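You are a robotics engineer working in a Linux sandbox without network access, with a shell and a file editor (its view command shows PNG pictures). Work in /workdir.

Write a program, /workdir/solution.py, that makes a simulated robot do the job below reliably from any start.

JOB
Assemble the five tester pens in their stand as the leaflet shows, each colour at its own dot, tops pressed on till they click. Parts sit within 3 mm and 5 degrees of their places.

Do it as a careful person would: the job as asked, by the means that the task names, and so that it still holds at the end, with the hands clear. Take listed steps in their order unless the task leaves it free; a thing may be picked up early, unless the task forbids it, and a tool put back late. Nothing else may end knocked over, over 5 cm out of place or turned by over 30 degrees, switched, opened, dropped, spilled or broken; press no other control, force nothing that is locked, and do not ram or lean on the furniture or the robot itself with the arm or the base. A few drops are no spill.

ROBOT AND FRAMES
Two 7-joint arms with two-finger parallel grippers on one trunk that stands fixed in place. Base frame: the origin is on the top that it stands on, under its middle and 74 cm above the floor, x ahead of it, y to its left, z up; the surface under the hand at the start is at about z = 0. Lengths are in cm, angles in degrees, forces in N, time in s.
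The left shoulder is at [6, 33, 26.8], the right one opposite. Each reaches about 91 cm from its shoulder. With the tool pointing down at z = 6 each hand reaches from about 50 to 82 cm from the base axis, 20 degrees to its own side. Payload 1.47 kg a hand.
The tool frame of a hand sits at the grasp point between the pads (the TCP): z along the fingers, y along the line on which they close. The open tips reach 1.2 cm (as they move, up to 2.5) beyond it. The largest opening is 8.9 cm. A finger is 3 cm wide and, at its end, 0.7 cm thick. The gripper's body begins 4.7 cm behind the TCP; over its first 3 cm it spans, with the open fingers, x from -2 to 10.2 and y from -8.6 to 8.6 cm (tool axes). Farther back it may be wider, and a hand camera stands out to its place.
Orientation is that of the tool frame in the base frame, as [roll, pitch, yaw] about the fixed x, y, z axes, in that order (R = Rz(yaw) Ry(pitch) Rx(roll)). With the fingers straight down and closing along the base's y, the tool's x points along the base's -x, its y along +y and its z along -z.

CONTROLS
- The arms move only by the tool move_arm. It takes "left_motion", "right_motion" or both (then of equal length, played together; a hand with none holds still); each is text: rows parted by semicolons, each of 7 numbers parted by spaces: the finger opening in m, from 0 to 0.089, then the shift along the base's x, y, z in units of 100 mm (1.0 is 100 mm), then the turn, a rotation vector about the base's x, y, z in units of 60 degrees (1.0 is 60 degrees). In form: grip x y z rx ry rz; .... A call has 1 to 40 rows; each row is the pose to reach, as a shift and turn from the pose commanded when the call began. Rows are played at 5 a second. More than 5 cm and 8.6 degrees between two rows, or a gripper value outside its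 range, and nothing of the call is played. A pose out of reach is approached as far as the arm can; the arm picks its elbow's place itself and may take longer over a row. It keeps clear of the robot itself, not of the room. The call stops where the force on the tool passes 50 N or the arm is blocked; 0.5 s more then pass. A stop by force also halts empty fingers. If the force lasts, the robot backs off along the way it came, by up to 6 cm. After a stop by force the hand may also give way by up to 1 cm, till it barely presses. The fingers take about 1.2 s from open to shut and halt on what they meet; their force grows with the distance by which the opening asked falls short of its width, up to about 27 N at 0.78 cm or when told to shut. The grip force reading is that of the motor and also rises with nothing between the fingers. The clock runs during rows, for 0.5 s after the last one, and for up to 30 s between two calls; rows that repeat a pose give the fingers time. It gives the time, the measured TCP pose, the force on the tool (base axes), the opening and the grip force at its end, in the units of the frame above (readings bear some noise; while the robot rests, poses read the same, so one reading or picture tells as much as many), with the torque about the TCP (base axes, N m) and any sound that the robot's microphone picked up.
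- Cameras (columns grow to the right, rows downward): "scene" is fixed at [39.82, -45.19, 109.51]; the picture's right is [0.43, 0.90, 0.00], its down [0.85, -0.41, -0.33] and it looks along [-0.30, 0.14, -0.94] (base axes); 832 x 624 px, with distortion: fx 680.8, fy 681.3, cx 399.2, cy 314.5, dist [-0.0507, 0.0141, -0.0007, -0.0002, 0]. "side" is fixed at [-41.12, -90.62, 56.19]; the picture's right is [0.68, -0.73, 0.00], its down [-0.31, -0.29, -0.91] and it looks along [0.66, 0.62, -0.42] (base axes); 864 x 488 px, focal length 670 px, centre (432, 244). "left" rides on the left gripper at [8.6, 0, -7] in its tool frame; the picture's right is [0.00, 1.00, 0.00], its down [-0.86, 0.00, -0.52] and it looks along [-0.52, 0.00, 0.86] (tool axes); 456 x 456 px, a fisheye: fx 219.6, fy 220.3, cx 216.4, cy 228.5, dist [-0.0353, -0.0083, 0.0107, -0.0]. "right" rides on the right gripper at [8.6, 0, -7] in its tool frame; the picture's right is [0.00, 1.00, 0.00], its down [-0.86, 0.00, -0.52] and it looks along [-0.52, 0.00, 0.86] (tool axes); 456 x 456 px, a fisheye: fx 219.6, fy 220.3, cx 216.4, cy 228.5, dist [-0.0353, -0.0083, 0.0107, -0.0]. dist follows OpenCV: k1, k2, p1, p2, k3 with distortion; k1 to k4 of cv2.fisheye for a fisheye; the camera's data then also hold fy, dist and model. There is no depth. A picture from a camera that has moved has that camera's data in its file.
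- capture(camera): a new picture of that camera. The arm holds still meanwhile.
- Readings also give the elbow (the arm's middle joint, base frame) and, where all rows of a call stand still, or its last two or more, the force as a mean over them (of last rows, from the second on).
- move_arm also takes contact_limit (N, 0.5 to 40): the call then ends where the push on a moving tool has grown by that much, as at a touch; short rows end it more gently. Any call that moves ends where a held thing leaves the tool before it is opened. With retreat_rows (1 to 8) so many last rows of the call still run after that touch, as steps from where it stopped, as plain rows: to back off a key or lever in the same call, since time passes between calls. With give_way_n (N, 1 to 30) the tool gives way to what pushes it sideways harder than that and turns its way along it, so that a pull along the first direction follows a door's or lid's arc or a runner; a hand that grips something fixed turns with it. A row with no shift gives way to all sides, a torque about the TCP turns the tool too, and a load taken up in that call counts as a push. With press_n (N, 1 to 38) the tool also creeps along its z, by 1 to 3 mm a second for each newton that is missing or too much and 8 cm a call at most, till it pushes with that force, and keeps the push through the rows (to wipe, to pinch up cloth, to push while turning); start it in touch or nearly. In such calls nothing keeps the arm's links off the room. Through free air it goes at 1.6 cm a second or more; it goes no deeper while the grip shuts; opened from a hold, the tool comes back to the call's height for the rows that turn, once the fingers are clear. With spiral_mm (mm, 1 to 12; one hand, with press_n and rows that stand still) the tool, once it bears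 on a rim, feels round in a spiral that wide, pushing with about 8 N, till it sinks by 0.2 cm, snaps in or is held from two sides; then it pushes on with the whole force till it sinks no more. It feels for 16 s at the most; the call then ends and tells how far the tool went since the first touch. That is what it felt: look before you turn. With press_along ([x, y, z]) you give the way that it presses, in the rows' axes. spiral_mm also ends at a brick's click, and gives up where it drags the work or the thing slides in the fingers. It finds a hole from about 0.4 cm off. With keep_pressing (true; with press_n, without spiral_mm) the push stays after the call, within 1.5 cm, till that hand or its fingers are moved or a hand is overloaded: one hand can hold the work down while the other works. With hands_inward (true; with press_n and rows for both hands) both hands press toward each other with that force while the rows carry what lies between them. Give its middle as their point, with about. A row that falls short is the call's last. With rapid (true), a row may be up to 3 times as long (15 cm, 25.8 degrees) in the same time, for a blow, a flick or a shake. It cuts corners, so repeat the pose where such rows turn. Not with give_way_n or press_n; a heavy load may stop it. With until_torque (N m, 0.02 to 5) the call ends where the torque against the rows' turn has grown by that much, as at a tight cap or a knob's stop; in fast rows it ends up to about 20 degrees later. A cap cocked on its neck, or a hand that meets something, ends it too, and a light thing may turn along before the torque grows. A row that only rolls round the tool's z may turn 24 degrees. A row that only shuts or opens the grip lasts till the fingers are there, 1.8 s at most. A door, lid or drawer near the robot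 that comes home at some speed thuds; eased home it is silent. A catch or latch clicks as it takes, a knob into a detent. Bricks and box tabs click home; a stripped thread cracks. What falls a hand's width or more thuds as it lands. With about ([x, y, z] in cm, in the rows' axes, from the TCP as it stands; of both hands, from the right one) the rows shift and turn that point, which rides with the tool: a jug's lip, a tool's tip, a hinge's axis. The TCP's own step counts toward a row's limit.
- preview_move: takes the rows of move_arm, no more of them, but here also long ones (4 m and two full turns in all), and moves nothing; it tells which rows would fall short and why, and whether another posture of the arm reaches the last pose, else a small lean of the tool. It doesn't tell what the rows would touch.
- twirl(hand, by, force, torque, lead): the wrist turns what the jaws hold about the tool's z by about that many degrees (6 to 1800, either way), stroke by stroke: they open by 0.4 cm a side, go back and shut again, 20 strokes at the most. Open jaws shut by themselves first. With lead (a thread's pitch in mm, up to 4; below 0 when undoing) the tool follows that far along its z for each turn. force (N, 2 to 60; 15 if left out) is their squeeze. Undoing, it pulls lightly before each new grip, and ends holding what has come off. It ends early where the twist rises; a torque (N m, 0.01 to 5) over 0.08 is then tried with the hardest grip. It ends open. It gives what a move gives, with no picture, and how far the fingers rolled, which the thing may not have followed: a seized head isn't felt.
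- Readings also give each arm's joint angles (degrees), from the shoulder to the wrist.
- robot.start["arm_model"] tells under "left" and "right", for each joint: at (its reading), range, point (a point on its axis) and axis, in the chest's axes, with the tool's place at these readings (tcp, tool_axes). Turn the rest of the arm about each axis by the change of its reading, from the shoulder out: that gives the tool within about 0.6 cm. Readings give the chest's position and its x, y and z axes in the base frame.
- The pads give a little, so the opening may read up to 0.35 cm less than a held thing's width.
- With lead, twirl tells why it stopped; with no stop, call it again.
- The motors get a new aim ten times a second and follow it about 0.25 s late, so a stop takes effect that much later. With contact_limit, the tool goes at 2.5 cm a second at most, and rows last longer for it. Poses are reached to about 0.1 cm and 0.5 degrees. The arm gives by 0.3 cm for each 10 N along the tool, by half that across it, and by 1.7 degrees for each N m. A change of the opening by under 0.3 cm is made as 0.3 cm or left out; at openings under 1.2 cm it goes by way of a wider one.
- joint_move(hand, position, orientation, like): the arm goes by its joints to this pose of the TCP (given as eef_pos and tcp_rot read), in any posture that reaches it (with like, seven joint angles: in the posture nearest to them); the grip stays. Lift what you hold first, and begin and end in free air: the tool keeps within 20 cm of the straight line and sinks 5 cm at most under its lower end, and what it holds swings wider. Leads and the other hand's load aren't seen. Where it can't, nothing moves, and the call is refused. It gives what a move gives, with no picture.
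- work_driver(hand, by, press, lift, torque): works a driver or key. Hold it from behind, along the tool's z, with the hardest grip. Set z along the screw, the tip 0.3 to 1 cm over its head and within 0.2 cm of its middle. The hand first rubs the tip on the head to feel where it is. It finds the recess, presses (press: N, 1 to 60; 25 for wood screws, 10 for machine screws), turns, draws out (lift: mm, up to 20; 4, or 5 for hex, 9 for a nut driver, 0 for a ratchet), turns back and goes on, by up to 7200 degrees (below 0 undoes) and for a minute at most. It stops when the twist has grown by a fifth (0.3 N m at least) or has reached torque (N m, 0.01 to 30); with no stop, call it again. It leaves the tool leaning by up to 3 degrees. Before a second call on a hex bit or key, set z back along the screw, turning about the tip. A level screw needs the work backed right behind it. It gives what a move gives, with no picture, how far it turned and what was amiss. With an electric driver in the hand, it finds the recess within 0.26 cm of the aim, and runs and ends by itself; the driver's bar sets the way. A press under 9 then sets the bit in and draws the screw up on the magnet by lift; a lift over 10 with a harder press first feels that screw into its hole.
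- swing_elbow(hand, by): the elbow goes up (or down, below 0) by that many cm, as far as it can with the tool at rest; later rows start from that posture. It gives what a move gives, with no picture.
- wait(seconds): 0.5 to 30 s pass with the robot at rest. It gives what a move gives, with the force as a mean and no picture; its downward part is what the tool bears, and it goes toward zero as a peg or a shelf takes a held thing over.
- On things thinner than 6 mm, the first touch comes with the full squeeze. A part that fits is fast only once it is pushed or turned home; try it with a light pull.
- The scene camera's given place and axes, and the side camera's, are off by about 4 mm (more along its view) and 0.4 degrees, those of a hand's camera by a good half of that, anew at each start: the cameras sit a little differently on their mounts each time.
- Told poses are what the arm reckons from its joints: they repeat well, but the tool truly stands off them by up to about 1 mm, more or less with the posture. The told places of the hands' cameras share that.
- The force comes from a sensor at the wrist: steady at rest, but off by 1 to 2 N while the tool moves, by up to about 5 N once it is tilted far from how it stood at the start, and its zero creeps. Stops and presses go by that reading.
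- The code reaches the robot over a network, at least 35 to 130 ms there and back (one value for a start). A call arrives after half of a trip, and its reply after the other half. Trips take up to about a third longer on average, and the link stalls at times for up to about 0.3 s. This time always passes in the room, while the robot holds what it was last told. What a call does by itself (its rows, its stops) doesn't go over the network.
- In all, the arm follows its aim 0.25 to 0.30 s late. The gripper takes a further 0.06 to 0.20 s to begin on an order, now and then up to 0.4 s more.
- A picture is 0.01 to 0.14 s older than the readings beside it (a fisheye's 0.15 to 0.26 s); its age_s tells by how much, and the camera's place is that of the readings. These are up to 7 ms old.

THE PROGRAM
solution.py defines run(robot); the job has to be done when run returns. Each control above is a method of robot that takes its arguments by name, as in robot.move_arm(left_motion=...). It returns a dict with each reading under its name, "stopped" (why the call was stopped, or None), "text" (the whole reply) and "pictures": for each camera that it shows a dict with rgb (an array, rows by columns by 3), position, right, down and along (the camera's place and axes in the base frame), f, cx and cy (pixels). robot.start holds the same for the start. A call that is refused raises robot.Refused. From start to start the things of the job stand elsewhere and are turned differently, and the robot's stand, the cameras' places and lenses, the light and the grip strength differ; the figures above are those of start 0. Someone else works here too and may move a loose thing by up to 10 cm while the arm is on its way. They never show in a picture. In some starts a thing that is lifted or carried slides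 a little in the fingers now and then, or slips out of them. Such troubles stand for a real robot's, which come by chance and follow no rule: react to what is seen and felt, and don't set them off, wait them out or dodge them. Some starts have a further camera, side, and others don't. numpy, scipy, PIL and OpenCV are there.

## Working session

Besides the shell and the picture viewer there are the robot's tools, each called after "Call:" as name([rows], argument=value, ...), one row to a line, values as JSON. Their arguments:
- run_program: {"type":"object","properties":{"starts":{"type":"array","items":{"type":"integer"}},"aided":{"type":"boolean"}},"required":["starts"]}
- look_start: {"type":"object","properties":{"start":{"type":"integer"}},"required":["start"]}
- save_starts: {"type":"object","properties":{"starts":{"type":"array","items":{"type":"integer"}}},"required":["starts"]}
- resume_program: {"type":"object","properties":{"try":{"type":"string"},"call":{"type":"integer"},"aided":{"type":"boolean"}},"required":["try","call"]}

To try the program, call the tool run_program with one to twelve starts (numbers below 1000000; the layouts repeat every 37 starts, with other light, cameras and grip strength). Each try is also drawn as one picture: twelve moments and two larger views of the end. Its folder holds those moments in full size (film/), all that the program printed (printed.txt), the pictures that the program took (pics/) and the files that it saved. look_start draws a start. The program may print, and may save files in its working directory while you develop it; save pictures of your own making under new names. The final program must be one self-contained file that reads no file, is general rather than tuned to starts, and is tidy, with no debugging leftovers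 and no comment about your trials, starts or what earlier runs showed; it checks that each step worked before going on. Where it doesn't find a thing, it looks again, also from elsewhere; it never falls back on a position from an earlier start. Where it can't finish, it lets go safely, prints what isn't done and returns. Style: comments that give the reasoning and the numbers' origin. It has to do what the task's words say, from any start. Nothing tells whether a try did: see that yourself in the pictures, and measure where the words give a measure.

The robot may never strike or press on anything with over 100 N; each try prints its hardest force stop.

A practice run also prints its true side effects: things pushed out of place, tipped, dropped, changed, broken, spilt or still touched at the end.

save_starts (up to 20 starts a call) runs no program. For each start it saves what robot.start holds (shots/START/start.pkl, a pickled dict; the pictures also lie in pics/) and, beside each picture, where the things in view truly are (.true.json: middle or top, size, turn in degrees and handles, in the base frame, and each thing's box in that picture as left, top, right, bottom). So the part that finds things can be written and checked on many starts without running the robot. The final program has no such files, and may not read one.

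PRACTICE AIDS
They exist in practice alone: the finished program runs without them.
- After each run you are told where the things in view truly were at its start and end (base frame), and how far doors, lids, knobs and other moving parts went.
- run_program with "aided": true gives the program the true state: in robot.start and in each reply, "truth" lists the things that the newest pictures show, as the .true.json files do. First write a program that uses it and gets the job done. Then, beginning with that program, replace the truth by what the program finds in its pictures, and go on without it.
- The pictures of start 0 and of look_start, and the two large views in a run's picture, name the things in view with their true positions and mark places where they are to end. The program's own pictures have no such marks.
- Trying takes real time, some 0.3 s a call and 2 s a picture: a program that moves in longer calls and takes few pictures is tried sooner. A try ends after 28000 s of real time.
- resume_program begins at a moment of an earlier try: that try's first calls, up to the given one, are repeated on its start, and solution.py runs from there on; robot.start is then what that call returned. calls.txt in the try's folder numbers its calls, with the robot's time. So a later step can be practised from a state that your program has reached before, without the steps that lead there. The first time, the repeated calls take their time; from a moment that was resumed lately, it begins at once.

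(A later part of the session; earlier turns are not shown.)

Call:
run_program(starts=[350,371,374,375,376,378,379,381,382,383,385,386], aided=true)

```text
start 350: the program ran to its end; ended at 1241 s after 729 calls; force stops 0; side effects: none; picture: runs/062_start350/film.png
truly, at the start (base frame, cm): black pen barrel middle [21.9, 7.4, 2.7], turned -90.0 degrees; bare black refill middle [25.5, -36.4, 6.6], turned -90.0 degrees; blue pen barrel middle [21.9, 20.0, 2.7], turned -90.0 degrees; bare blue refill middle [25.5, -48.8, 6.6], turned -90.0 degrees; red pen barrel middle [21.9, 11.6, 2.7], turned -90.0 degrees; bare red refill middle [25.5, -40.4, 6.6], turned -90.0 degrees; green pen barrel middle [21.9, 3.2, 2.7], turned -90.0 degrees; bare green refill middle [25.5, -32.2, 6.6], turned -90.0 degrees; orange pen barrel middle [21.9, 15.8, 2.7], turned -90.0 degrees; bare orange refill middle [25.5, -44.7, 6.6], turned -90.0 degrees; black pen top middle [17.6, -40.5, 3.5], turned -90.0 degrees; blue pen top middle [21.0, -42.5, 1.5], turned -2.0 degrees; red pen top middle [15.5, -56.0, 0.6], turned -129.0 degrees; green pen top middle [14.9, -31.6, 1.5], turned -2.0 degrees; orange pen top middle [21.5, -37.9, 1.5], turned -46.0 degrees; tester pen leaflet middle [45.1, -7.2, 13.3], turned -95.0 degrees
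truly, at the end (base frame, cm): black pen barrel middle [23.3, -6.2, 7.4], turned 125.0 degrees; bare black refill middle [23.3, -6.2, 6.9], turned -21.0 degrees; blue pen barrel middle [23.6, -10.4, 7.4], turned 134.0 degrees; bare blue refill middle [23.6, -10.4, 6.9], turned -51.0 degrees; red pen barrel middle [23.9, -14.5, 7.4], turned 116.0 degrees; bare red refill middle [23.9, -14.5, 6.9], turned -52.0 degrees; green pen barrel middle [24.1, -18.8, 7.4], turned 121.0 degrees; bare green refill middle [24.1, -18.8, 6.9], turned -70.0 degrees; orange pen barrel middle [24.3, -23.0, 7.4], turned 119.0 degrees; bare orange refill middle [24.4, -23.0, 6.9], turned -27.0 degrees; black pen top middle [23.3, -6.2, 14.3], turned 140.0 degrees; blue pen top middle [23.6, -10.4, 14.3], turned -163.0 degrees; red pen top middle [23.9, -14.5, 14.3], turned 81.0 degrees; green pen top middle [24.1, -18.8, 14.3], turned -175.0 degrees; orange pen top middle [24.3, -23.0, 14.3], turned -59.0 degrees
  #303 REFUSED right 
  #415 other posture [ 97. -75. -34. 156.  74.  36. -86.] [ 71. -60. -25. 155.  88.  61. -91.]
  #440 feel ('top', 'black') 0.04* 0.71*
  #470 other posture [ 79. -85. -49.  98. 152. -88. -81.] [ 26. -57. -63. 124.  13.  84.  55.]
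#571 push r [  5.  24. -90. -40.] [4.6  0.01] f 15 c4.1 gone 4.4
  #605 review stand [ 23.03 -14.6    5.95] 3.7 board [ 24.02 -14.54   0.94] 3.3
  #699 seat top orange 3 [ 0.15 -0.1   0.01] true [-0.07 -0.07 -0.05]
  #699 straighten top orange
  #727 seat top orange 3 [ 0.13 -0.08 -0.  ] true [-0.07 -0.07 -0.05]
END missing [] n 729 cpu 107

start 371: the program ran to its end; ended at 968 s after 549 calls; force stops 0; side effects: none; picture: runs/062_start371/film.png
truly, at the start (base frame, cm): black pen barrel middle [31.9, 17.4, 2.7], turned -90.0 degrees; bare black refill middle [35.5, -26.3, 6.6], turned -90.0 degrees; blue pen barrel middle [31.9, 30.0, 2.7], turned -90.0 degrees; bare blue refill middle [35.5, -38.8, 6.6], turned -90.0 degrees; red pen barrel middle [31.9, 21.6, 2.7], turned -90.0 degrees; bare red refill middle [35.5, -30.4, 6.6], turned -90.0 degrees; green pen barrel middle [31.9, 13.2, 2.7], turned -90.0 degrees; bare green refill middle [35.5, -22.1, 6.6], turned -90.0 degrees; orange pen barrel middle [31.9, 25.8, 2.7], turned -90.0 degrees; bare orange refill middle [35.5, -34.6, 6.6], turned -90.0 degrees; black pen top middle [27.6, -30.5, 3.5], turned -90.0 degrees; blue pen top middle [31.9, -32.9, 1.5], turned 69.0 degrees; red pen top middle [24.7, -39.7, 1.5], turned -24.0 degrees; green pen top middle [27.6, -22.1, 3.5], turned -90.0 degrees; orange pen top middle [27.6, -26.3, 3.5], turned -90.0 degrees; tester pen leaflet middle [57.8, 4.9, 13.3], turned -85.0 degrees
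truly, at the end (base frame, cm): black pen barrel middle [31.6, 3.9, 7.4], turned -81.0 degrees; bare black refill middle [31.5, 3.9, 6.9], turned -50.0 degrees; blue pen barrel middle [31.6, -0.3, 7.4], turned -118.0 degrees; bare blue refill middle [31.7, -0.3, 6.9], turned -107.0 degrees; red pen barrel middle [31.6, -4.5, 7.4], turned -106.0 degrees; bare red refill middle [31.6, -4.5, 6.9], turned -49.0 degrees; green pen barrel middle [31.6, -8.7, 7.4], turned -113.0 degrees; bare green refill middle [31.6, -8.7, 6.9], turned -79.0 degrees; orange pen barrel middle [31.6, -13.0, 7.4], turned 155.0 degrees; bare orange refill middle [31.6, -13.0, 6.9], turned -63.0 degrees; black pen top middle [31.6, 3.9, 14.3], turned -41.0 degrees; blue pen top middle [31.6, -0.3, 14.3], turned 169.0 degrees; red pen top middle [31.6, -4.5, 14.3], turned 144.0 degrees; green pen top middle [31.6, -8.7, 14.3], turned -36.0 degrees; orange pen top middle [31.6, -13.0, 14.3], turned -44.0 degrees
  #441 other posture [ 31. -48.   1. 125.  32.   2.  -4.] [-32. -58.  19. 118.  96.  45. -36.]
  #528 HELD off blue top [-0.01  0.01  0.08] tilt 102
END missing [] n 549 cpu 62

start 374: the program ran to its end; ended at 1062 s after 594 calls; force stops 0; side effects: none; picture: runs/062_start374/film.png
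truly, at the start (base frame, cm): black pen barrel middle [31.9, 27.4, 2.7], turned -90.0 degrees; bare black refill middle [35.5, -16.3, 6.6], turned -90.0 degrees; blue pen barrel middle [31.9, 40.0, 2.7], turned -90.0 degrees; bare blue refill middle [35.5, -28.8, 6.6], turned -90.0 degrees; red pen barrel middle [31.9, 31.6, 2.7], turned -90.0 degrees; bare red refill middle [35.5, -20.4, 6.6], turned -90.0 degrees; green pen barrel middle [31.9, 23.2, 2.7], turned -90.0 degrees; bare green refill middle [35.5, -12.1, 6.6], turned -90.0 degrees; orange pen barrel middle [31.9, 35.8, 2.7], turned -90.0 degrees; bare orange refill middle [35.5, -24.6, 6.6], turned -90.0 degrees; black pen top middle [27.6, -20.5, 3.5], turned -90.0 degrees; blue pen top middle [24.8, -22.8, 1.5], turned 5.0 degrees; red pen top middle [31.2, -30.5, 1.5], turned -93.0 degrees; green pen top middle [25.4, -9.4, 1.5], turned -73.0 degrees; orange pen top middle [27.6, -16.3, 3.5], turned -90.0 degrees; pen tester stand middle [30.8, 5.5, 3.4], turned -90.0 degrees
truly, at the end (base frame, cm): black pen barrel middle [31.6, 14.0, 7.4], turned -67.0 degrees; bare black refill middle [31.6, 13.9, 6.9], turned -33.0 degrees; blue pen barrel middle [31.7, 9.7, 7.4], turned -66.0 degrees; bare blue refill middle [31.7, 9.8, 6.9], turned -36.0 degrees; red pen barrel middle [31.7, 5.5, 7.4], turned -65.0 degrees; bare red refill middle [31.7, 5.5, 6.9], turned -74.0 degrees; green pen barrel middle [31.6, 1.4, 7.4], turned -67.0 degrees; bare green refill middle [31.6, 1.4, 6.9], turned -79.0 degrees; orange pen barrel middle [31.6, -2.8, 7.4], turned -89.0 degrees; bare orange refill middle [31.6, -2.9, 6.9], turned -12.0 degrees; black pen top middle [31.6, 14.0, 14.3], turned 72.0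 degrees; blue pen top middle [31.7, 9.7, 14.3], turned -169.0 degrees; red pen top middle [31.7, 5.5, 14.3], turned -166.0 degrees; green pen top middle [31.6, 1.4, 14.3], turned -169.0 degrees; orange pen top middle [11.4, 1.8, 0.6], turned -114.0 degrees
  #377 join l [20.45, 4.01, 20.33] F [-0.7, -0.8, 0.2] w 0.4 ['heard: thud', 'stopped (left hand): the held thing left the tool; the commanded pose is now the measured one']
Setback: the left arm was stopped on its way
  #377 join l [20.45, 4.01, 20.33] F [-0.7, -0.8, 0.2] w 0.4 ['heard: thud', 'stopped (lef
Setback: the orange top slipped from the fingers
  #377 search top orange
  #413 HELD off red top [ 0.06 -0.03  0.07] tilt 99
END missing [('top', 'orange')] n 594 cpu 215

start 375: the program ran to its end; ended at 1055 s after 611 calls; force stops 0; side effects: none; picture: runs/062_start375/film.png
truly, at the start (base frame, cm): black pen barrel middle [26.9, 7.4, 2.7], turned -90.0 degrees; bare black refill middle [30.5, -36.4, 6.6], turned -90.0 degrees; blue pen barrel middle [26.9, 20.0, 2.7], turned -90.0 degrees; bare blue refill middle [30.5, -48.8, 6.6], turned -90.0 degrees; red pen barrel middle [26.9, 11.6, 2.7], turned -90.0 degrees; bare red refill middle [30.5, -40.4, 6.6], turned -90.0 degrees; green pen barrel middle [26.9, 3.2, 2.7], turned -90.0 degrees; bare green refill middle [30.5, -32.2, 6.6], turned -90.0 degrees; orange pen barrel middle [26.9, 15.8, 2.7], turned -90.0 degrees; bare orange refill middle [30.5, -44.7, 6.6], turned -90.0 degrees; black pen top middle [26.2, -40.4, 1.5], turned 57.0 degrees; blue pen top middle [20.0, -45.5, 1.5], turned -14.0 degrees; red pen top middle [32.1, -51.7, 1.5], turned 92.0 degrees; green pen top middle [19.6, -30.2, 1.5],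 turned 26.0 degrees; orange pen top middle [19.8, -36.7, 1.5], turned 14.0 degrees; blue letter tile middle [8.8, -83.9, 4.1], turned -90.0 degrees
truly, at the end (base frame, cm): black pen barrel middle [26.5, -6.0, 7.4], turned -160.0 degrees; bare black refill middle [26.5, -6.0, 6.9], turned 129.0 degrees; blue pen barrel middle [26.5, -10.2, 7.4], turned 113.0 degrees; bare blue refill middle [26.5, -10.2, 6.9], turned -34.0 degrees; red pen barrel middle [26.6, -14.5, 7.4], turned -114.0 degrees; bare red refill middle [26.6, -14.5, 6.9], turned -58.0 degrees; green pen barrel middle [26.5, -18.7, 7.4], turned -132.0 degrees; bare green refill middle [26.6, -18.7, 6.9], turned -94.0 degrees; orange pen barrel middle [26.6, -23.0, 7.4], turned 128.0 degrees; bare orange refill middle [26.6, -22.9, 6.9], turned -38.0 degrees; black pen top middle [26.5, -6.0, 14.3], turned 119.0 degrees; blue pen top middle [26.5, -10.2, 14.3], turned 79.0 degrees; red pen top middle [26.6, -14.5, 14.3], turned 90.0 degrees; green pen top middle [26.5, -18.7, 14.3], turned 122.0 degrees; orange pen top middle [26.6, -23.0, 14.3], turned -62.0 degrees
  #92 HELD off green barrel [-0.32  0.05 -0.09] tilt 1
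  #544 HELD off blue top [0.12 0.01 0.02] tilt 97
END missing [] n 611 cpu 74

start 376: the program ran to its end; ended at 930 s after 572 calls; force stops 0; side effects: none; picture: runs/062_start376/film.png
truly, at the start (base frame, cm): black pen barrel middle [31.9, 27.4, 2.7], turned -90.0 degrees; bare black refill middle [35.5, -16.3, 6.6], turned -90.0 degrees; blue pen barrel middle [31.9, 40.0, 2.7], turned -90.0 degrees; bare blue refill middle [35.5, -28.8, 6.6], turned -90.0 degrees; red pen barrel middle [31.9, 31.6, 2.7], turned -90.0 degrees; bare red refill middle [35.5, -20.4, 6.6], turned -90.0 degrees; green pen barrel middle [31.9, 23.2, 2.7], turned -90.0 degrees; bare green refill middle [35.5, -12.1, 6.6], turned -90.0 degrees; orange pen barrel middle [31.9, 35.8, 2.7], turned -90.0 degrees; bare orange refill middle [35.5, -24.6, 6.6], turned -90.0 degrees; black pen top middle [31.0, -18.4, 1.5], turned 20.0 degrees; blue pen top middle [32.6, -27.4, 1.5], turned 31.0 degrees; red pen top middle [26.3, -32.3, 1.5], turned 38.0 degrees; green pen top middle [27.6, -12.1, 3.5], turned -90.0 degrees; orange pen top middle [27.6, -16.3, 3.5], turned -90.0 degrees; pen tester stand middle [30.8, 5.5, 3.4], turned -90.0 degrees
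truly, at the end (base frame, cm): black pen barrel middle [31.5, 13.9, 7.4], turned 154.0 degrees; bare black refill middle [31.5, 13.8, 6.9], turned -37.0 degrees; blue pen barrel middle [31.5, 9.7, 7.4], turned 123.0 degrees; bare blue refill middle [31.5, 9.7, 6.9], turned -105.0 degrees; red pen barrel middle [31.7, 5.6, 7.4], turned 113.0 degrees; bare red refill middle [31.7, 5.6, 6.9], turned -73.0 degrees; green pen barrel middle [31.7, 1.3, 7.4], turned 113.0 degrees; bare green refill middle [31.7, 1.3, 6.9], turned -80.0 degrees; orange pen barrel middle [31.5, -2.9, 7.4], turned 120.0 degrees; bare orange refill middle [31.5, -2.8, 6.9], turned -26.0 degrees; black pen top middle [31.5, 13.9, 14.3], turned 79.0 degrees; blue pen top middle [31.5, 9.7, 14.3], turned 177.0 degrees; red pen top middle [31.7, 5.6, 14.3], turned -149.0 degrees; green pen top middle [31.7, 1.3, 14.3], turned -45.0 degrees; orange pen top middle [31.5, -2.9, 14.3], turned -54.0 degrees
  #548 HELD off black top [-0.06  0.03  0.03] tilt 101
END missing [] n 572 cpu 61

start 378: the program ran to its end; ended at 1141 s after 681 calls; force stops 0; side effects: none; picture: runs/062_start378/film.png
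truly, at the start (base frame, cm): black pen barrel middle [21.9, 17.4, 2.7], turned -90.0 degrees; bare black refill middle [25.5, -26.4, 6.6], turned -90.0 degrees; blue pen barrel middle [21.9, 30.0, 2.7], turned -90.0 degrees; bare blue refill middle [25.5, -38.8, 6.6], turned -90.0 degrees; red pen barrel middle [21.9, 21.6, 2.7], turned -90.0 degrees; bare red refill middle [25.5, -30.4, 6.6], turned -90.0 degrees; green pen barrel middle [21.9, 13.2, 2.7], turned -90.0 degrees; bare green refill middle [25.5, -22.2, 6.6], turned -90.0 degrees; orange pen barrel middle [21.9, 25.8, 2.7], turned -90.0 degrees; bare orange refill middle [25.5, -34.7, 6.6], turned -90.0 degrees; black pen top middle [20.7, -30.4, 1.5], turned 37.0 degrees; blue pen top middle [17.6, -34.7, 3.5], turned -90.0 degrees; red pen top middle [20.6, -48.0, 0.6], turned 118.0 degrees; green pen top middle [17.6, -22.1, 3.5], turned -90.0 degrees; orange pen top middle [14.4, -25.6, 1.5], turned -33.0 degrees; tester pen leaflet middle [47.9, -0.1, 13.3], turned -89.0 degrees
truly, at the end (base frame, cm): black pen barrel middle [23.0, 3.8, 7.4], turned 115.0 degrees; bare black refill middle [23.1, 3.9, 6.9], turned -76.0 degrees; blue pen barrel middle [23.2, -0.4, 7.4], turned 150.0 degrees; bare blue refill middle [23.2, -0.4, 6.9], turned -23.0 degrees; red pen barrel middle [23.5, -4.5, 7.4], turned 151.0 degrees; bare red refill middle [23.5, -4.5, 6.9], turned -85.0 degrees; green pen barrel middle [23.7, -8.7, 7.4], turned 160.0 degrees; bare green refill middle [23.7, -8.7, 6.9], turned -89.0 degrees; orange pen barrel middle [23.9, -13.0, 7.4], turned 119.0 degrees; bare orange refill middle [23.9, -13.1, 6.9], turned -50.0 degrees; black pen top middle [23.0, 3.8, 14.3], turned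 -16.0 degrees; blue pen top middle [23.2, -0.4, 14.3], turned 169.0 degrees; red pen top middle [23.5, -4.5, 14.3], turned 66.0 degrees; green pen top middle [23.7, -8.7, 14.3], turned -125.0 degrees; orange pen top middle [23.9, -13.0, 14.3], turned -23.0 degrees
  #408 LEANS green top [-0.02 -0.13 -0.02] tilt 2
  #477 straight green top [-0.02 -0.13 -0.02] tilt 1
#528 push l [  5.  24.  90. -32.] [ 4.6  -0.01] f 15 c3.1 gone 3.8
  #563 review stand [22.71 -4.66  5.92] 2.6 board [23.69 -4.63  0.93] 2.6
  #585 LEANS green top [ 0.   -0.58 -0.02] tilt 3
  #655 seat top green 3 [ 0.07 -0.63  0.04] true [ 0.   -0.58 -0.02]
  #655 straighten top green
  #673 straight green top [ 0.    0.12 -0.02] tilt 0
END missing [] n 681 cpu 75

start 379: the program ran to its end; ended at 1070 s after 623 calls; force stops 0; side effects: none; picture: runs/062_start379/film.png
truly, at the start (base frame, cm): black pen barrel middle [21.9, 7.4, 2.7], turned -90.0 degrees; bare black refill middle [25.5, -36.4, 6.6], turned -90.0 degrees; blue pen barrel middle [21.9, 20.0, 2.7], turned -90.0 degrees; bare blue refill middle [25.5, -48.8, 6.6], turned -90.0 degrees; red pen barrel middle [21.9, 11.6, 2.7], turned -90.0 degrees; bare red refill middle [25.5, -40.4, 6.6], turned -90.0 degrees; green pen barrel middle [21.9, 3.2, 2.7], turned -90.0 degrees; bare green refill middle [25.5, -32.2, 6.6], turned -90.0 degrees; orange pen barrel middle [21.9, 15.8, 2.7], turned -90.0 degrees; bare orange refill middle [25.5, -44.7, 6.6], turned -90.0 degrees; black pen top middle [17.6, -40.5, 3.5], turned -90.0 degrees; blue pen top middle [14.6, -43.4, 1.5], turned 0.0 degrees; red pen top middle [20.0, -52.2, 1.5], turned 57.0 degrees; green pen top middle [17.6, -32.1, 3.5], turned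 -90.0 degrees; orange pen top middle [21.6, -38.1, 1.5], turned 107.0 degrees; sign post middle [9.8, -86.7, 7.0], turned -90.0 degrees
truly, at the end (base frame, cm): black pen barrel middle [21.5, -6.1, 7.4], turned 157.0 degrees; bare black refill middle [21.5, -6.1, 6.9], turned -34.0 degrees; blue pen barrel middle [21.6, -10.4, 7.4], turned 118.0 degrees; bare blue refill middle [21.6, -10.4, 6.9], turned -66.0 degrees; red pen barrel middle [21.6, -14.6, 7.4], turned 112.0 degrees; bare red refill middle [21.6, -14.6, 6.9], turned -57.0 degrees; green pen barrel middle [21.6, -18.7, 7.4], turned 112.0 degrees; bare green refill middle [21.6, -18.8, 6.9], turned -167.0 degrees; orange pen barrel middle [21.5, -22.9, 7.4], turned 158.0 degrees; bare orange refill middle [21.5, -23.0, 6.9], turned -14.0 degrees; black pen top middle [21.5, -6.1, 14.3], turned -159.0 degrees; blue pen top middle [21.6, -10.3, 14.3], turned -163.0 degrees; red pen top middle [21.6, -14.6, 14.3], turned 163.0 degrees; green pen top middle [21.6, -18.7, 14.3], turned -98.0 degrees; orange pen top middle [21.5, -22.9, 14.3], turned -164.0 degrees
  #490 other posture [ 105.  -67.  -17.  147.   -1.   44. -109.] [  37.  -34.    7.  121. -123.  -71.   16.]
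END missing [] n 623 cpu 97

start 381: the program ran to its end; ended at 905 s after 538 calls; force stops 0; side effects: none; picture: runs/062_start381/film.png
truly, at the start (base frame, cm): black pen barrel middle [26.9, 2.4, 2.7], turned -90.0 degrees; bare black refill middle [30.5, -41.4, 6.6], turned -90.0 degrees; blue pen barrel middle [26.9, 15.0, 2.7], turned -90.0 degrees; bare blue refill middle [30.5, -53.8, 6.6], turned -90.0 degrees; red pen barrel middle [26.9, 6.6, 2.7], turned -90.0 degrees; bare red refill middle [30.5, -45.4, 6.6], turned -90.0 degrees; green pen barrel middle [26.9, -1.8, 2.7], turned -90.0 degrees; bare green refill middle [30.5, -37.2, 6.6], turned -90.0 degrees; orange pen barrel middle [26.9, 10.8, 2.7], turned -90.0 degrees; bare orange refill middle [30.5, -49.7, 6.6], turned -90.0 degrees; black pen top middle [26.9, -43.1, 1.5], turned 39.0 degrees; blue pen top middle [26.5, -48.3, 1.5], turned 65.0 degrees; red pen top middle [19.8, -57.3, 1.5], turned -14.0 degrees; green pen top middle [22.6, -37.1, 3.5], turned -90.0 degrees; orange pen top middle [22.6, -41.3, 3.5], turned -90.0 degrees; tester pen leaflet middle [53.4, -15.1, 13.3], turned -89.0 degrees
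truly, at the end (base frame, cm): black pen barrel middle [26.6, -11.1, 7.4], turned 157.0 degrees; bare black refill middle [26.6, -11.1, 6.9], turned -56.0 degrees; blue pen barrel middle [26.6, -15.4, 7.4], turned -113.0 degrees; bare blue refill middle [26.6, -15.4, 6.9], turned -32.0 degrees; red pen barrel middle [26.6, -19.5, 7.4], turned -116.0 degrees; bare red refill middle [26.6, -19.6, 6.9], turned -36.0 degrees; green pen barrel middle [26.6, -23.7, 7.4], turned -154.0 degrees; bare green refill middle [26.6, -23.7, 6.9], turned -73.0 degrees; orange pen barrel middle [26.6, -27.9, 7.4], turned -156.0 degrees; bare orange refill middle [26.6, -27.9, 6.9], turned 61.0 degrees; black pen top middle [26.6, -11.1, 14.3], turned 71.0 degrees; blue pen top middle [26.6, -15.4, 14.3], turned 126.0 degrees; red pen top middle [26.6, -19.5, 14.3], turned 158.0 degrees; green pen top middle [26.6, -23.7, 14.3], turned -102.0 degrees; orange pen top middle [26.6, -27.9, 14.3], turned -50.0 degrees
END missing [] n 538 cpu 57

start 382: the program ran to its end; ended at 1183 s after 703 calls; force stops 0; side effects: none; picture: runs/062_start382/film.png
truly, at the start (base frame, cm): black pen barrel middle [26.9, 12.4, 2.7], turned -90.0 degrees; bare black refill middle [30.5, -31.4, 6.6], turned -90.0 degrees; blue pen barrel middle [26.9, 25.0, 2.7], turned -90.0 degrees; bare blue refill middle [30.5, -43.8, 6.6], turned -90.0 degrees; red pen barrel middle [26.9, 16.6, 2.7], turned -90.0 degrees; bare red refill middle [30.5, -35.4, 6.6], turned -90.0 degrees; green pen barrel middle [26.9, 8.2, 2.7], turned -90.0 degrees; bare green refill middle [30.5, -27.2, 6.6], turned -90.0 degrees; orange pen barrel middle [26.9, 20.8, 2.7], turned -90.0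 degrees; bare orange refill middle [30.5, -39.7, 6.6], turned -90.0 degrees; black pen top middle [25.6, -33.8, 1.5], turned -29.0 degrees; blue pen top middle [27.1, -41.7, 1.5], turned 133.0 degrees; red pen top middle [27.6, -44.1, 1.5], turned 146.0 degrees; green pen top middle [22.6, -27.1, 3.5], turned -90.0 degrees; orange pen top middle [19.4, -32.0, 1.5], turned -36.0 degrees; sign post middle [14.8, -81.7, 7.0], turned -90.0 degrees
truly, at the end (base frame, cm): black pen barrel middle [28.1, -1.1, 7.4], turned 160.0 degrees; bare black refill middle [28.1, -1.1, 6.9], turned -37.0 degrees; blue pen barrel middle [28.3, -5.3, 7.4], turned 135.0 degrees; bare blue refill middle [28.4, -5.4, 6.9], turned -124.0 degrees; red pen barrel middle [28.6, -9.6, 7.4], turned -157.0 degrees; bare red refill middle [28.6, -9.6, 6.9], turned -33.0 degrees; green pen barrel middle [28.7, -13.7, 7.4], turned -122.0 degrees; bare green refill middle [28.7, -13.7, 6.9], turned -110.0 degrees; orange pen barrel middle [28.9, -17.9, 7.4], turned -110.0 degrees; bare orange refill middle [28.9, -17.9, 6.9], turned -53.0 degrees; black pen top middle [28.1, -1.1, 14.3], turned 57.0 degrees; blue pen top middle [28.4, -5.3, 14.3], turned -41.0 degrees; red pen top middle [28.6, -9.6, 14.3], turned -166.0 degrees; green pen top middle [28.7, -13.7, 14.3], turned -82.0 degrees; orange pen top middle [28.9, -17.9, 14.3], turned -162.0 degrees
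#444 push l [  5.  24.  90. -18.] [4.6 0. ] f 15 c1.9 gone 3.9
  #474 review stand [27.8  -9.59  5.91] 2.8 board [28.77 -9.55  0.9 ] 2.7
#598 push r [ 8.5  0.  90.  -0.1] [ 0.23 -4.89] f 4 c2.8 gone 4.9
END missing [] n 703 cpu 79

start 383: the program ran to its end; ended at 979 s after 584 calls; force stops 0; side effects: none; picture: runs/062_start383/film.png
truly, at the start (base frame, cm): black pen barrel middle [31.9, 27.4, 2.7], turned -90.0 degrees; bare black refill middle [35.5, -16.3, 6.6], turned -90.0 degrees; blue pen barrel middle [31.9, 40.0, 2.7], turned -90.0 degrees; bare blue refill middle [35.5, -28.8, 6.6], turned -90.0 degrees; red pen barrel middle [31.9, 31.6, 2.7], turned -90.0 degrees; bare red refill middle [35.5, -20.4, 6.6], turned -90.0 degrees; green pen barrel middle [31.9, 23.2, 2.7], turned -90.0 degrees; bare green refill middle [35.5, -12.1, 6.6], turned -90.0 degrees; orange pen barrel middle [31.9, 35.8, 2.7], turned -90.0 degrees; bare orange refill middle [35.5, -24.6, 6.6], turned -90.0 degrees; black pen top middle [32.4, -19.8, 1.5], turned 42.0 degrees; blue pen top middle [24.2, -21.5, 1.5], turned 50.0 degrees; red pen top middle [24.2, -29.6, 1.5], turned -43.0 degrees; green pen top middle [27.6, -12.1, 3.5], turned -90.0 degrees; orange pen top middle [24.4, -17.8, 1.5], turned 33.0 degrees; pen tester stand middle [30.8, 5.5, 3.4], turned -90.0 degrees
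truly, at the end (base frame, cm): black pen barrel middle [31.7, 14.0, 7.4], turned 112.0 degrees; bare black refill middle [31.6, 14.0, 6.9], turned -70.0 degrees; blue pen barrel middle [31.6, 9.8, 7.4], turned 111.0 degrees; bare blue refill middle [31.6, 9.8, 6.9], turned -35.0 degrees; red pen barrel middle [31.5, 5.6, 7.4], turned 119.0 degrees; bare red refill middle [31.5, 5.5, 6.9], turned -77.0 degrees; green pen barrel middle [31.6, 1.4, 7.4], turned 126.0 degrees; bare green refill middle [31.6, 1.4, 6.9], turned -88.0 degrees; orange pen barrel middle [31.6, -2.9, 7.4], turned 118.0 degrees; bare orange refill middle [31.6, -2.9, 6.9], turned -87.0 degrees; black pen top middle [31.7, 14.0, 14.3], turned 118.0 degrees; blue pen top middle [31.6, 9.8, 14.3], turned 150.0 degrees; red pen top middle [31.5, 5.6, 14.3], turned -167.0 degrees; green pen top middle [31.6, 1.4, 14.3], turned -51.0 degrees; orange pen top middle [31.6, -2.9, 14.3], turned -122.0 degrees
END missing [] n 584 cpu 70

start 385: the program ran to its end; ended at 1021 s after 584 calls; force stops 0; side effects: none; picture: runs/062_start385/film.png
truly, at the start (base frame, cm): black pen barrel middle [26.9, 2.4, 2.7], turned -90.0 degrees; bare black refill middle [30.5, -41.3, 6.6], turned -90.0 degrees; blue pen barrel middle [26.9, 15.0, 2.7], turned -90.0 degrees; bare blue refill middle [30.5, -53.8, 6.6], turned -90.0 degrees; red pen barrel middle [26.9, 6.6, 2.7], turned -90.0 degrees; bare red refill middle [30.5, -45.4, 6.6], turned -90.0 degrees; green pen barrel middle [26.9, -1.8, 2.7], turned -90.0 degrees; bare green refill middle [30.5, -37.1, 6.6], turned -90.0 degrees; orange pen barrel middle [26.9, 10.8, 2.7], turned -90.0 degrees; bare orange refill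 middle [30.5, -49.6, 6.6], turned -90.0 degrees; black pen top middle [26.1, -46.6, 1.5], turned -24.0 degrees; blue pen top middle [25.8, -51.1, 1.5], turned -40.0 degrees; red pen top middle [30.5, -59.0, 0.6], turned 67.0 degrees; green pen top middle [22.0, -33.2, 1.5], turned 52.0 degrees; orange pen top middle [22.6, -41.3, 3.5], turned -90.0 degrees; tester pen leaflet middle [51.5, -20.1, 13.3], turned -85.0 degrees
truly, at the end (base frame, cm): black pen barrel middle [26.5, -11.1, 7.4], turned 158.0 degrees; bare black refill middle [26.6, -11.1, 6.9], turned 151.0 degrees; blue pen barrel middle [26.6, -15.4, 7.4], turned -129.0 degrees; bare blue refill middle [26.6, -15.3, 6.9], turned -17.0 degrees; red pen barrel middle [26.6, -19.5, 7.4], turned -131.0 degrees; bare red refill middle [26.6, -19.5, 6.9], turned -33.0 degrees; green pen barrel middle [26.7, -23.7, 7.4], turned -154.0 degrees; bare green refill middle [26.7, -23.7, 6.9], turned -69.0 degrees; orange pen barrel middle [26.6, -27.8, 7.4], turned -160.0 degrees; bare orange refill middle [26.6, -27.8, 6.9], turned 69.0 degrees; black pen top middle [26.5, -11.1, 14.3], turned 109.0 degrees; blue pen top middle [26.6, -15.4, 14.3], turned 156.0 degrees; red pen top middle [26.6, -19.5, 14.3], turned 110.0 degrees; green pen top middle [26.7, -23.7, 14.3], turned 38.0 degrees; orange pen top middle [26.6, -27.8, 14.3], turned -71.0 degrees
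  #438 feel ('top', 'green') -0.06* 0.62*
END missing [] n 584 cpu 68

start 386: the program ran to its end; ended at 1028 s after 628 calls; force stops 0; side effects: none; picture: runs/062_start386/film.png
truly, at the start (base frame, cm): black pen barrel middle [21.9, 27.4, 2.7], turned -90.0 degrees; bare black refill middle [25.5, -16.3, 6.6], turned -90.0 degrees; blue pen barrel middle [21.9, 40.0, 2.7], turned -90.0 degrees; bare blue refill middle [25.5, -28.8, 6.6], turned -90.0 degrees; red pen barrel middle [21.9, 31.6, 2.7], turned -90.0 degrees; bare red refill middle [25.5, -20.4, 6.6], turned -90.0 degrees; green pen barrel middle [21.9, 23.2, 2.7], turned -90.0 degrees; bare green refill middle [25.5, -12.1, 6.6], turned -90.0 degrees; orange pen barrel middle [21.9, 35.8, 2.7], turned -90.0 degrees; bare orange refill middle [25.5, -24.6, 6.6], turned -90.0 degrees; black pen top middle [17.6, -20.5, 3.5], turned -90.0 degrees; blue pen top middle [14.5, -25.1, 1.5], turned 3.0 degrees; red pen top middle [20.3, -31.4, 1.5], turned -56.0 degrees; green pen top middle [17.6, -12.1, 3.5], turned -90.0 degrees; orange pen top middle [17.6, -16.3, 3.5], turned -90.0 degrees; tester pen leaflet middle [45.8, 6.0, 13.3], turned -84.0 degrees
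truly, at the end (base frame, cm): black pen barrel middle [23.1, 13.9, 7.4], turned 130.0 degrees; bare black refill middle [23.1, 13.9, 6.9], turned -129.0 degrees; blue pen barrel middle [23.3, 9.7, 7.4], turned 121.0 degrees; bare blue refill middle [23.3, 9.7, 6.9], turned -93.0 degrees; red pen barrel middle [23.5, 5.5, 7.4], turned 124.0 degrees; bare red refill middle [23.5, 5.5, 6.9], turned -112.0 degrees; green pen barrel middle [23.7, 1.3, 7.4], turned 117.0 degrees; bare green refill middle [23.7, 1.3, 6.9], turned -110.0 degrees; orange pen barrel middle [23.9, -2.9, 7.4], turned 125.0 degrees; bare orange refill middle [24.0, -2.9, 6.9], turned -88.0 degrees; black pen top middle [23.1, 13.9, 14.3], turned -51.0 degrees; blue pen top middle [23.3, 9.7, 14.3], turned -161.0 degrees; red pen top middle [23.5, 5.5, 14.3], turned 50.0 degrees; green pen top middle [23.7, 1.3, 14.3], turned -54.0 degrees; orange pen top middle [23.9, -2.9, 14.3], turned -72.0 degrees
truly, parts that move: door lever turns from 0 (shut) to 40 (open) degrees: -0 at the start, -0 to -0 on the way, -0 at the end
#508 push l [  5.  24.  90. -10.] [ 4.6  -0.01] f 15 c1.6 gone 3.9
  #543 review stand [22.79  5.43  5.96] 2.4 board [23.76  5.51  0.95] 2.6
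END missing [] n 628 cpu 66
```

```bash
cd /workdir; ls; wc -l src/*.py; cat runs/062_start374/printed.txt | tail -40
```

```text
__pycache__
a.txt
aid.py
b.txt
build.sh
cal.pkl
data.py
dbg.py
dir.pkl
e1.py
e2.py
e3.py
e4.py
e5.py
ed.py
exp.py
exp_collect.py
fix.pkl
inj.py
inj2.py
job0.py
k0.py
kin0.py
lib0.py
o0.pkl
o0.txt
o1.pkl
o1.txt
off.py
pics
res.sh
res2.sh
runs
saved.py
shots
solution.py
src
src_026
src_039
src_044
src_047
src_050
src_054
src_058
st.py
start0
t1.py
t10.py
t11.py
t12.py
t13.py
t14.py
t15.py
t16.py
t17.py
t18.py
t19.py
t2.py
t20.py
t21.py
t22.py
t23.py
t24.py
t25.py
t26.py
t27.py
t28.py
t29.py
t3.py
t30.py
t31.py
t32.py
t33.py
t34.py
t35.py
t4.py
t40.py
t41.py
t42.py
t43.py
t44.py
t45.py
t46.py
t47.py
t48.py
t49.py
t5.py
t50.py
t51.py
t52.py
t53.py
t54.py
t55.py
t56.py
t57.py
t6.py
t60.py
t61.py
t62.py
t63.py
t7.py
t70.py
t71.py
t72.py
t73.py
t74.py
t75.py
t76.py
t77.py
t8.py
t80.py
t81.py
t82.py
t83.py
t84.py
t85.py
t86.py
t87.py
t9.py
truth.py
tw.py
v
    19 src/00_head.py
   102 src/10_geometry.py
   132 src/20_body.py
   218 src/30_motion.py
    49 src/40_parts.py
   105 src/45_kit.py
   190 src/50_holds.py
   405 src/60_seeing.py
   286 src/70_bench.py
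   256 src/80_handling.py
   250 src/85_job.py
     9 src/90_run.py
  2021 total
  #377 join l [20.45, 4.01, 20.33] F [-0.7, -0.8, 0.2] w 0.4 ['heard: thud', 'stopped (left hand): the held thing left the tool; the commanded pose is now the measured one']
Setback: the left arm was stopped on its way
  #377 join l [20.45, 4.01, 20.33] F [-0.7, -0.8, 0.2] w 0.4 ['heard: thud', 'stopped (lef
Setback: the orange top slipped from the fingers
  #377 search top orange
  #413 HELD off red top [ 0.06 -0.03  0.07] tilt 99
END missing [('top', 'orange')] n 594 cpu 215
```

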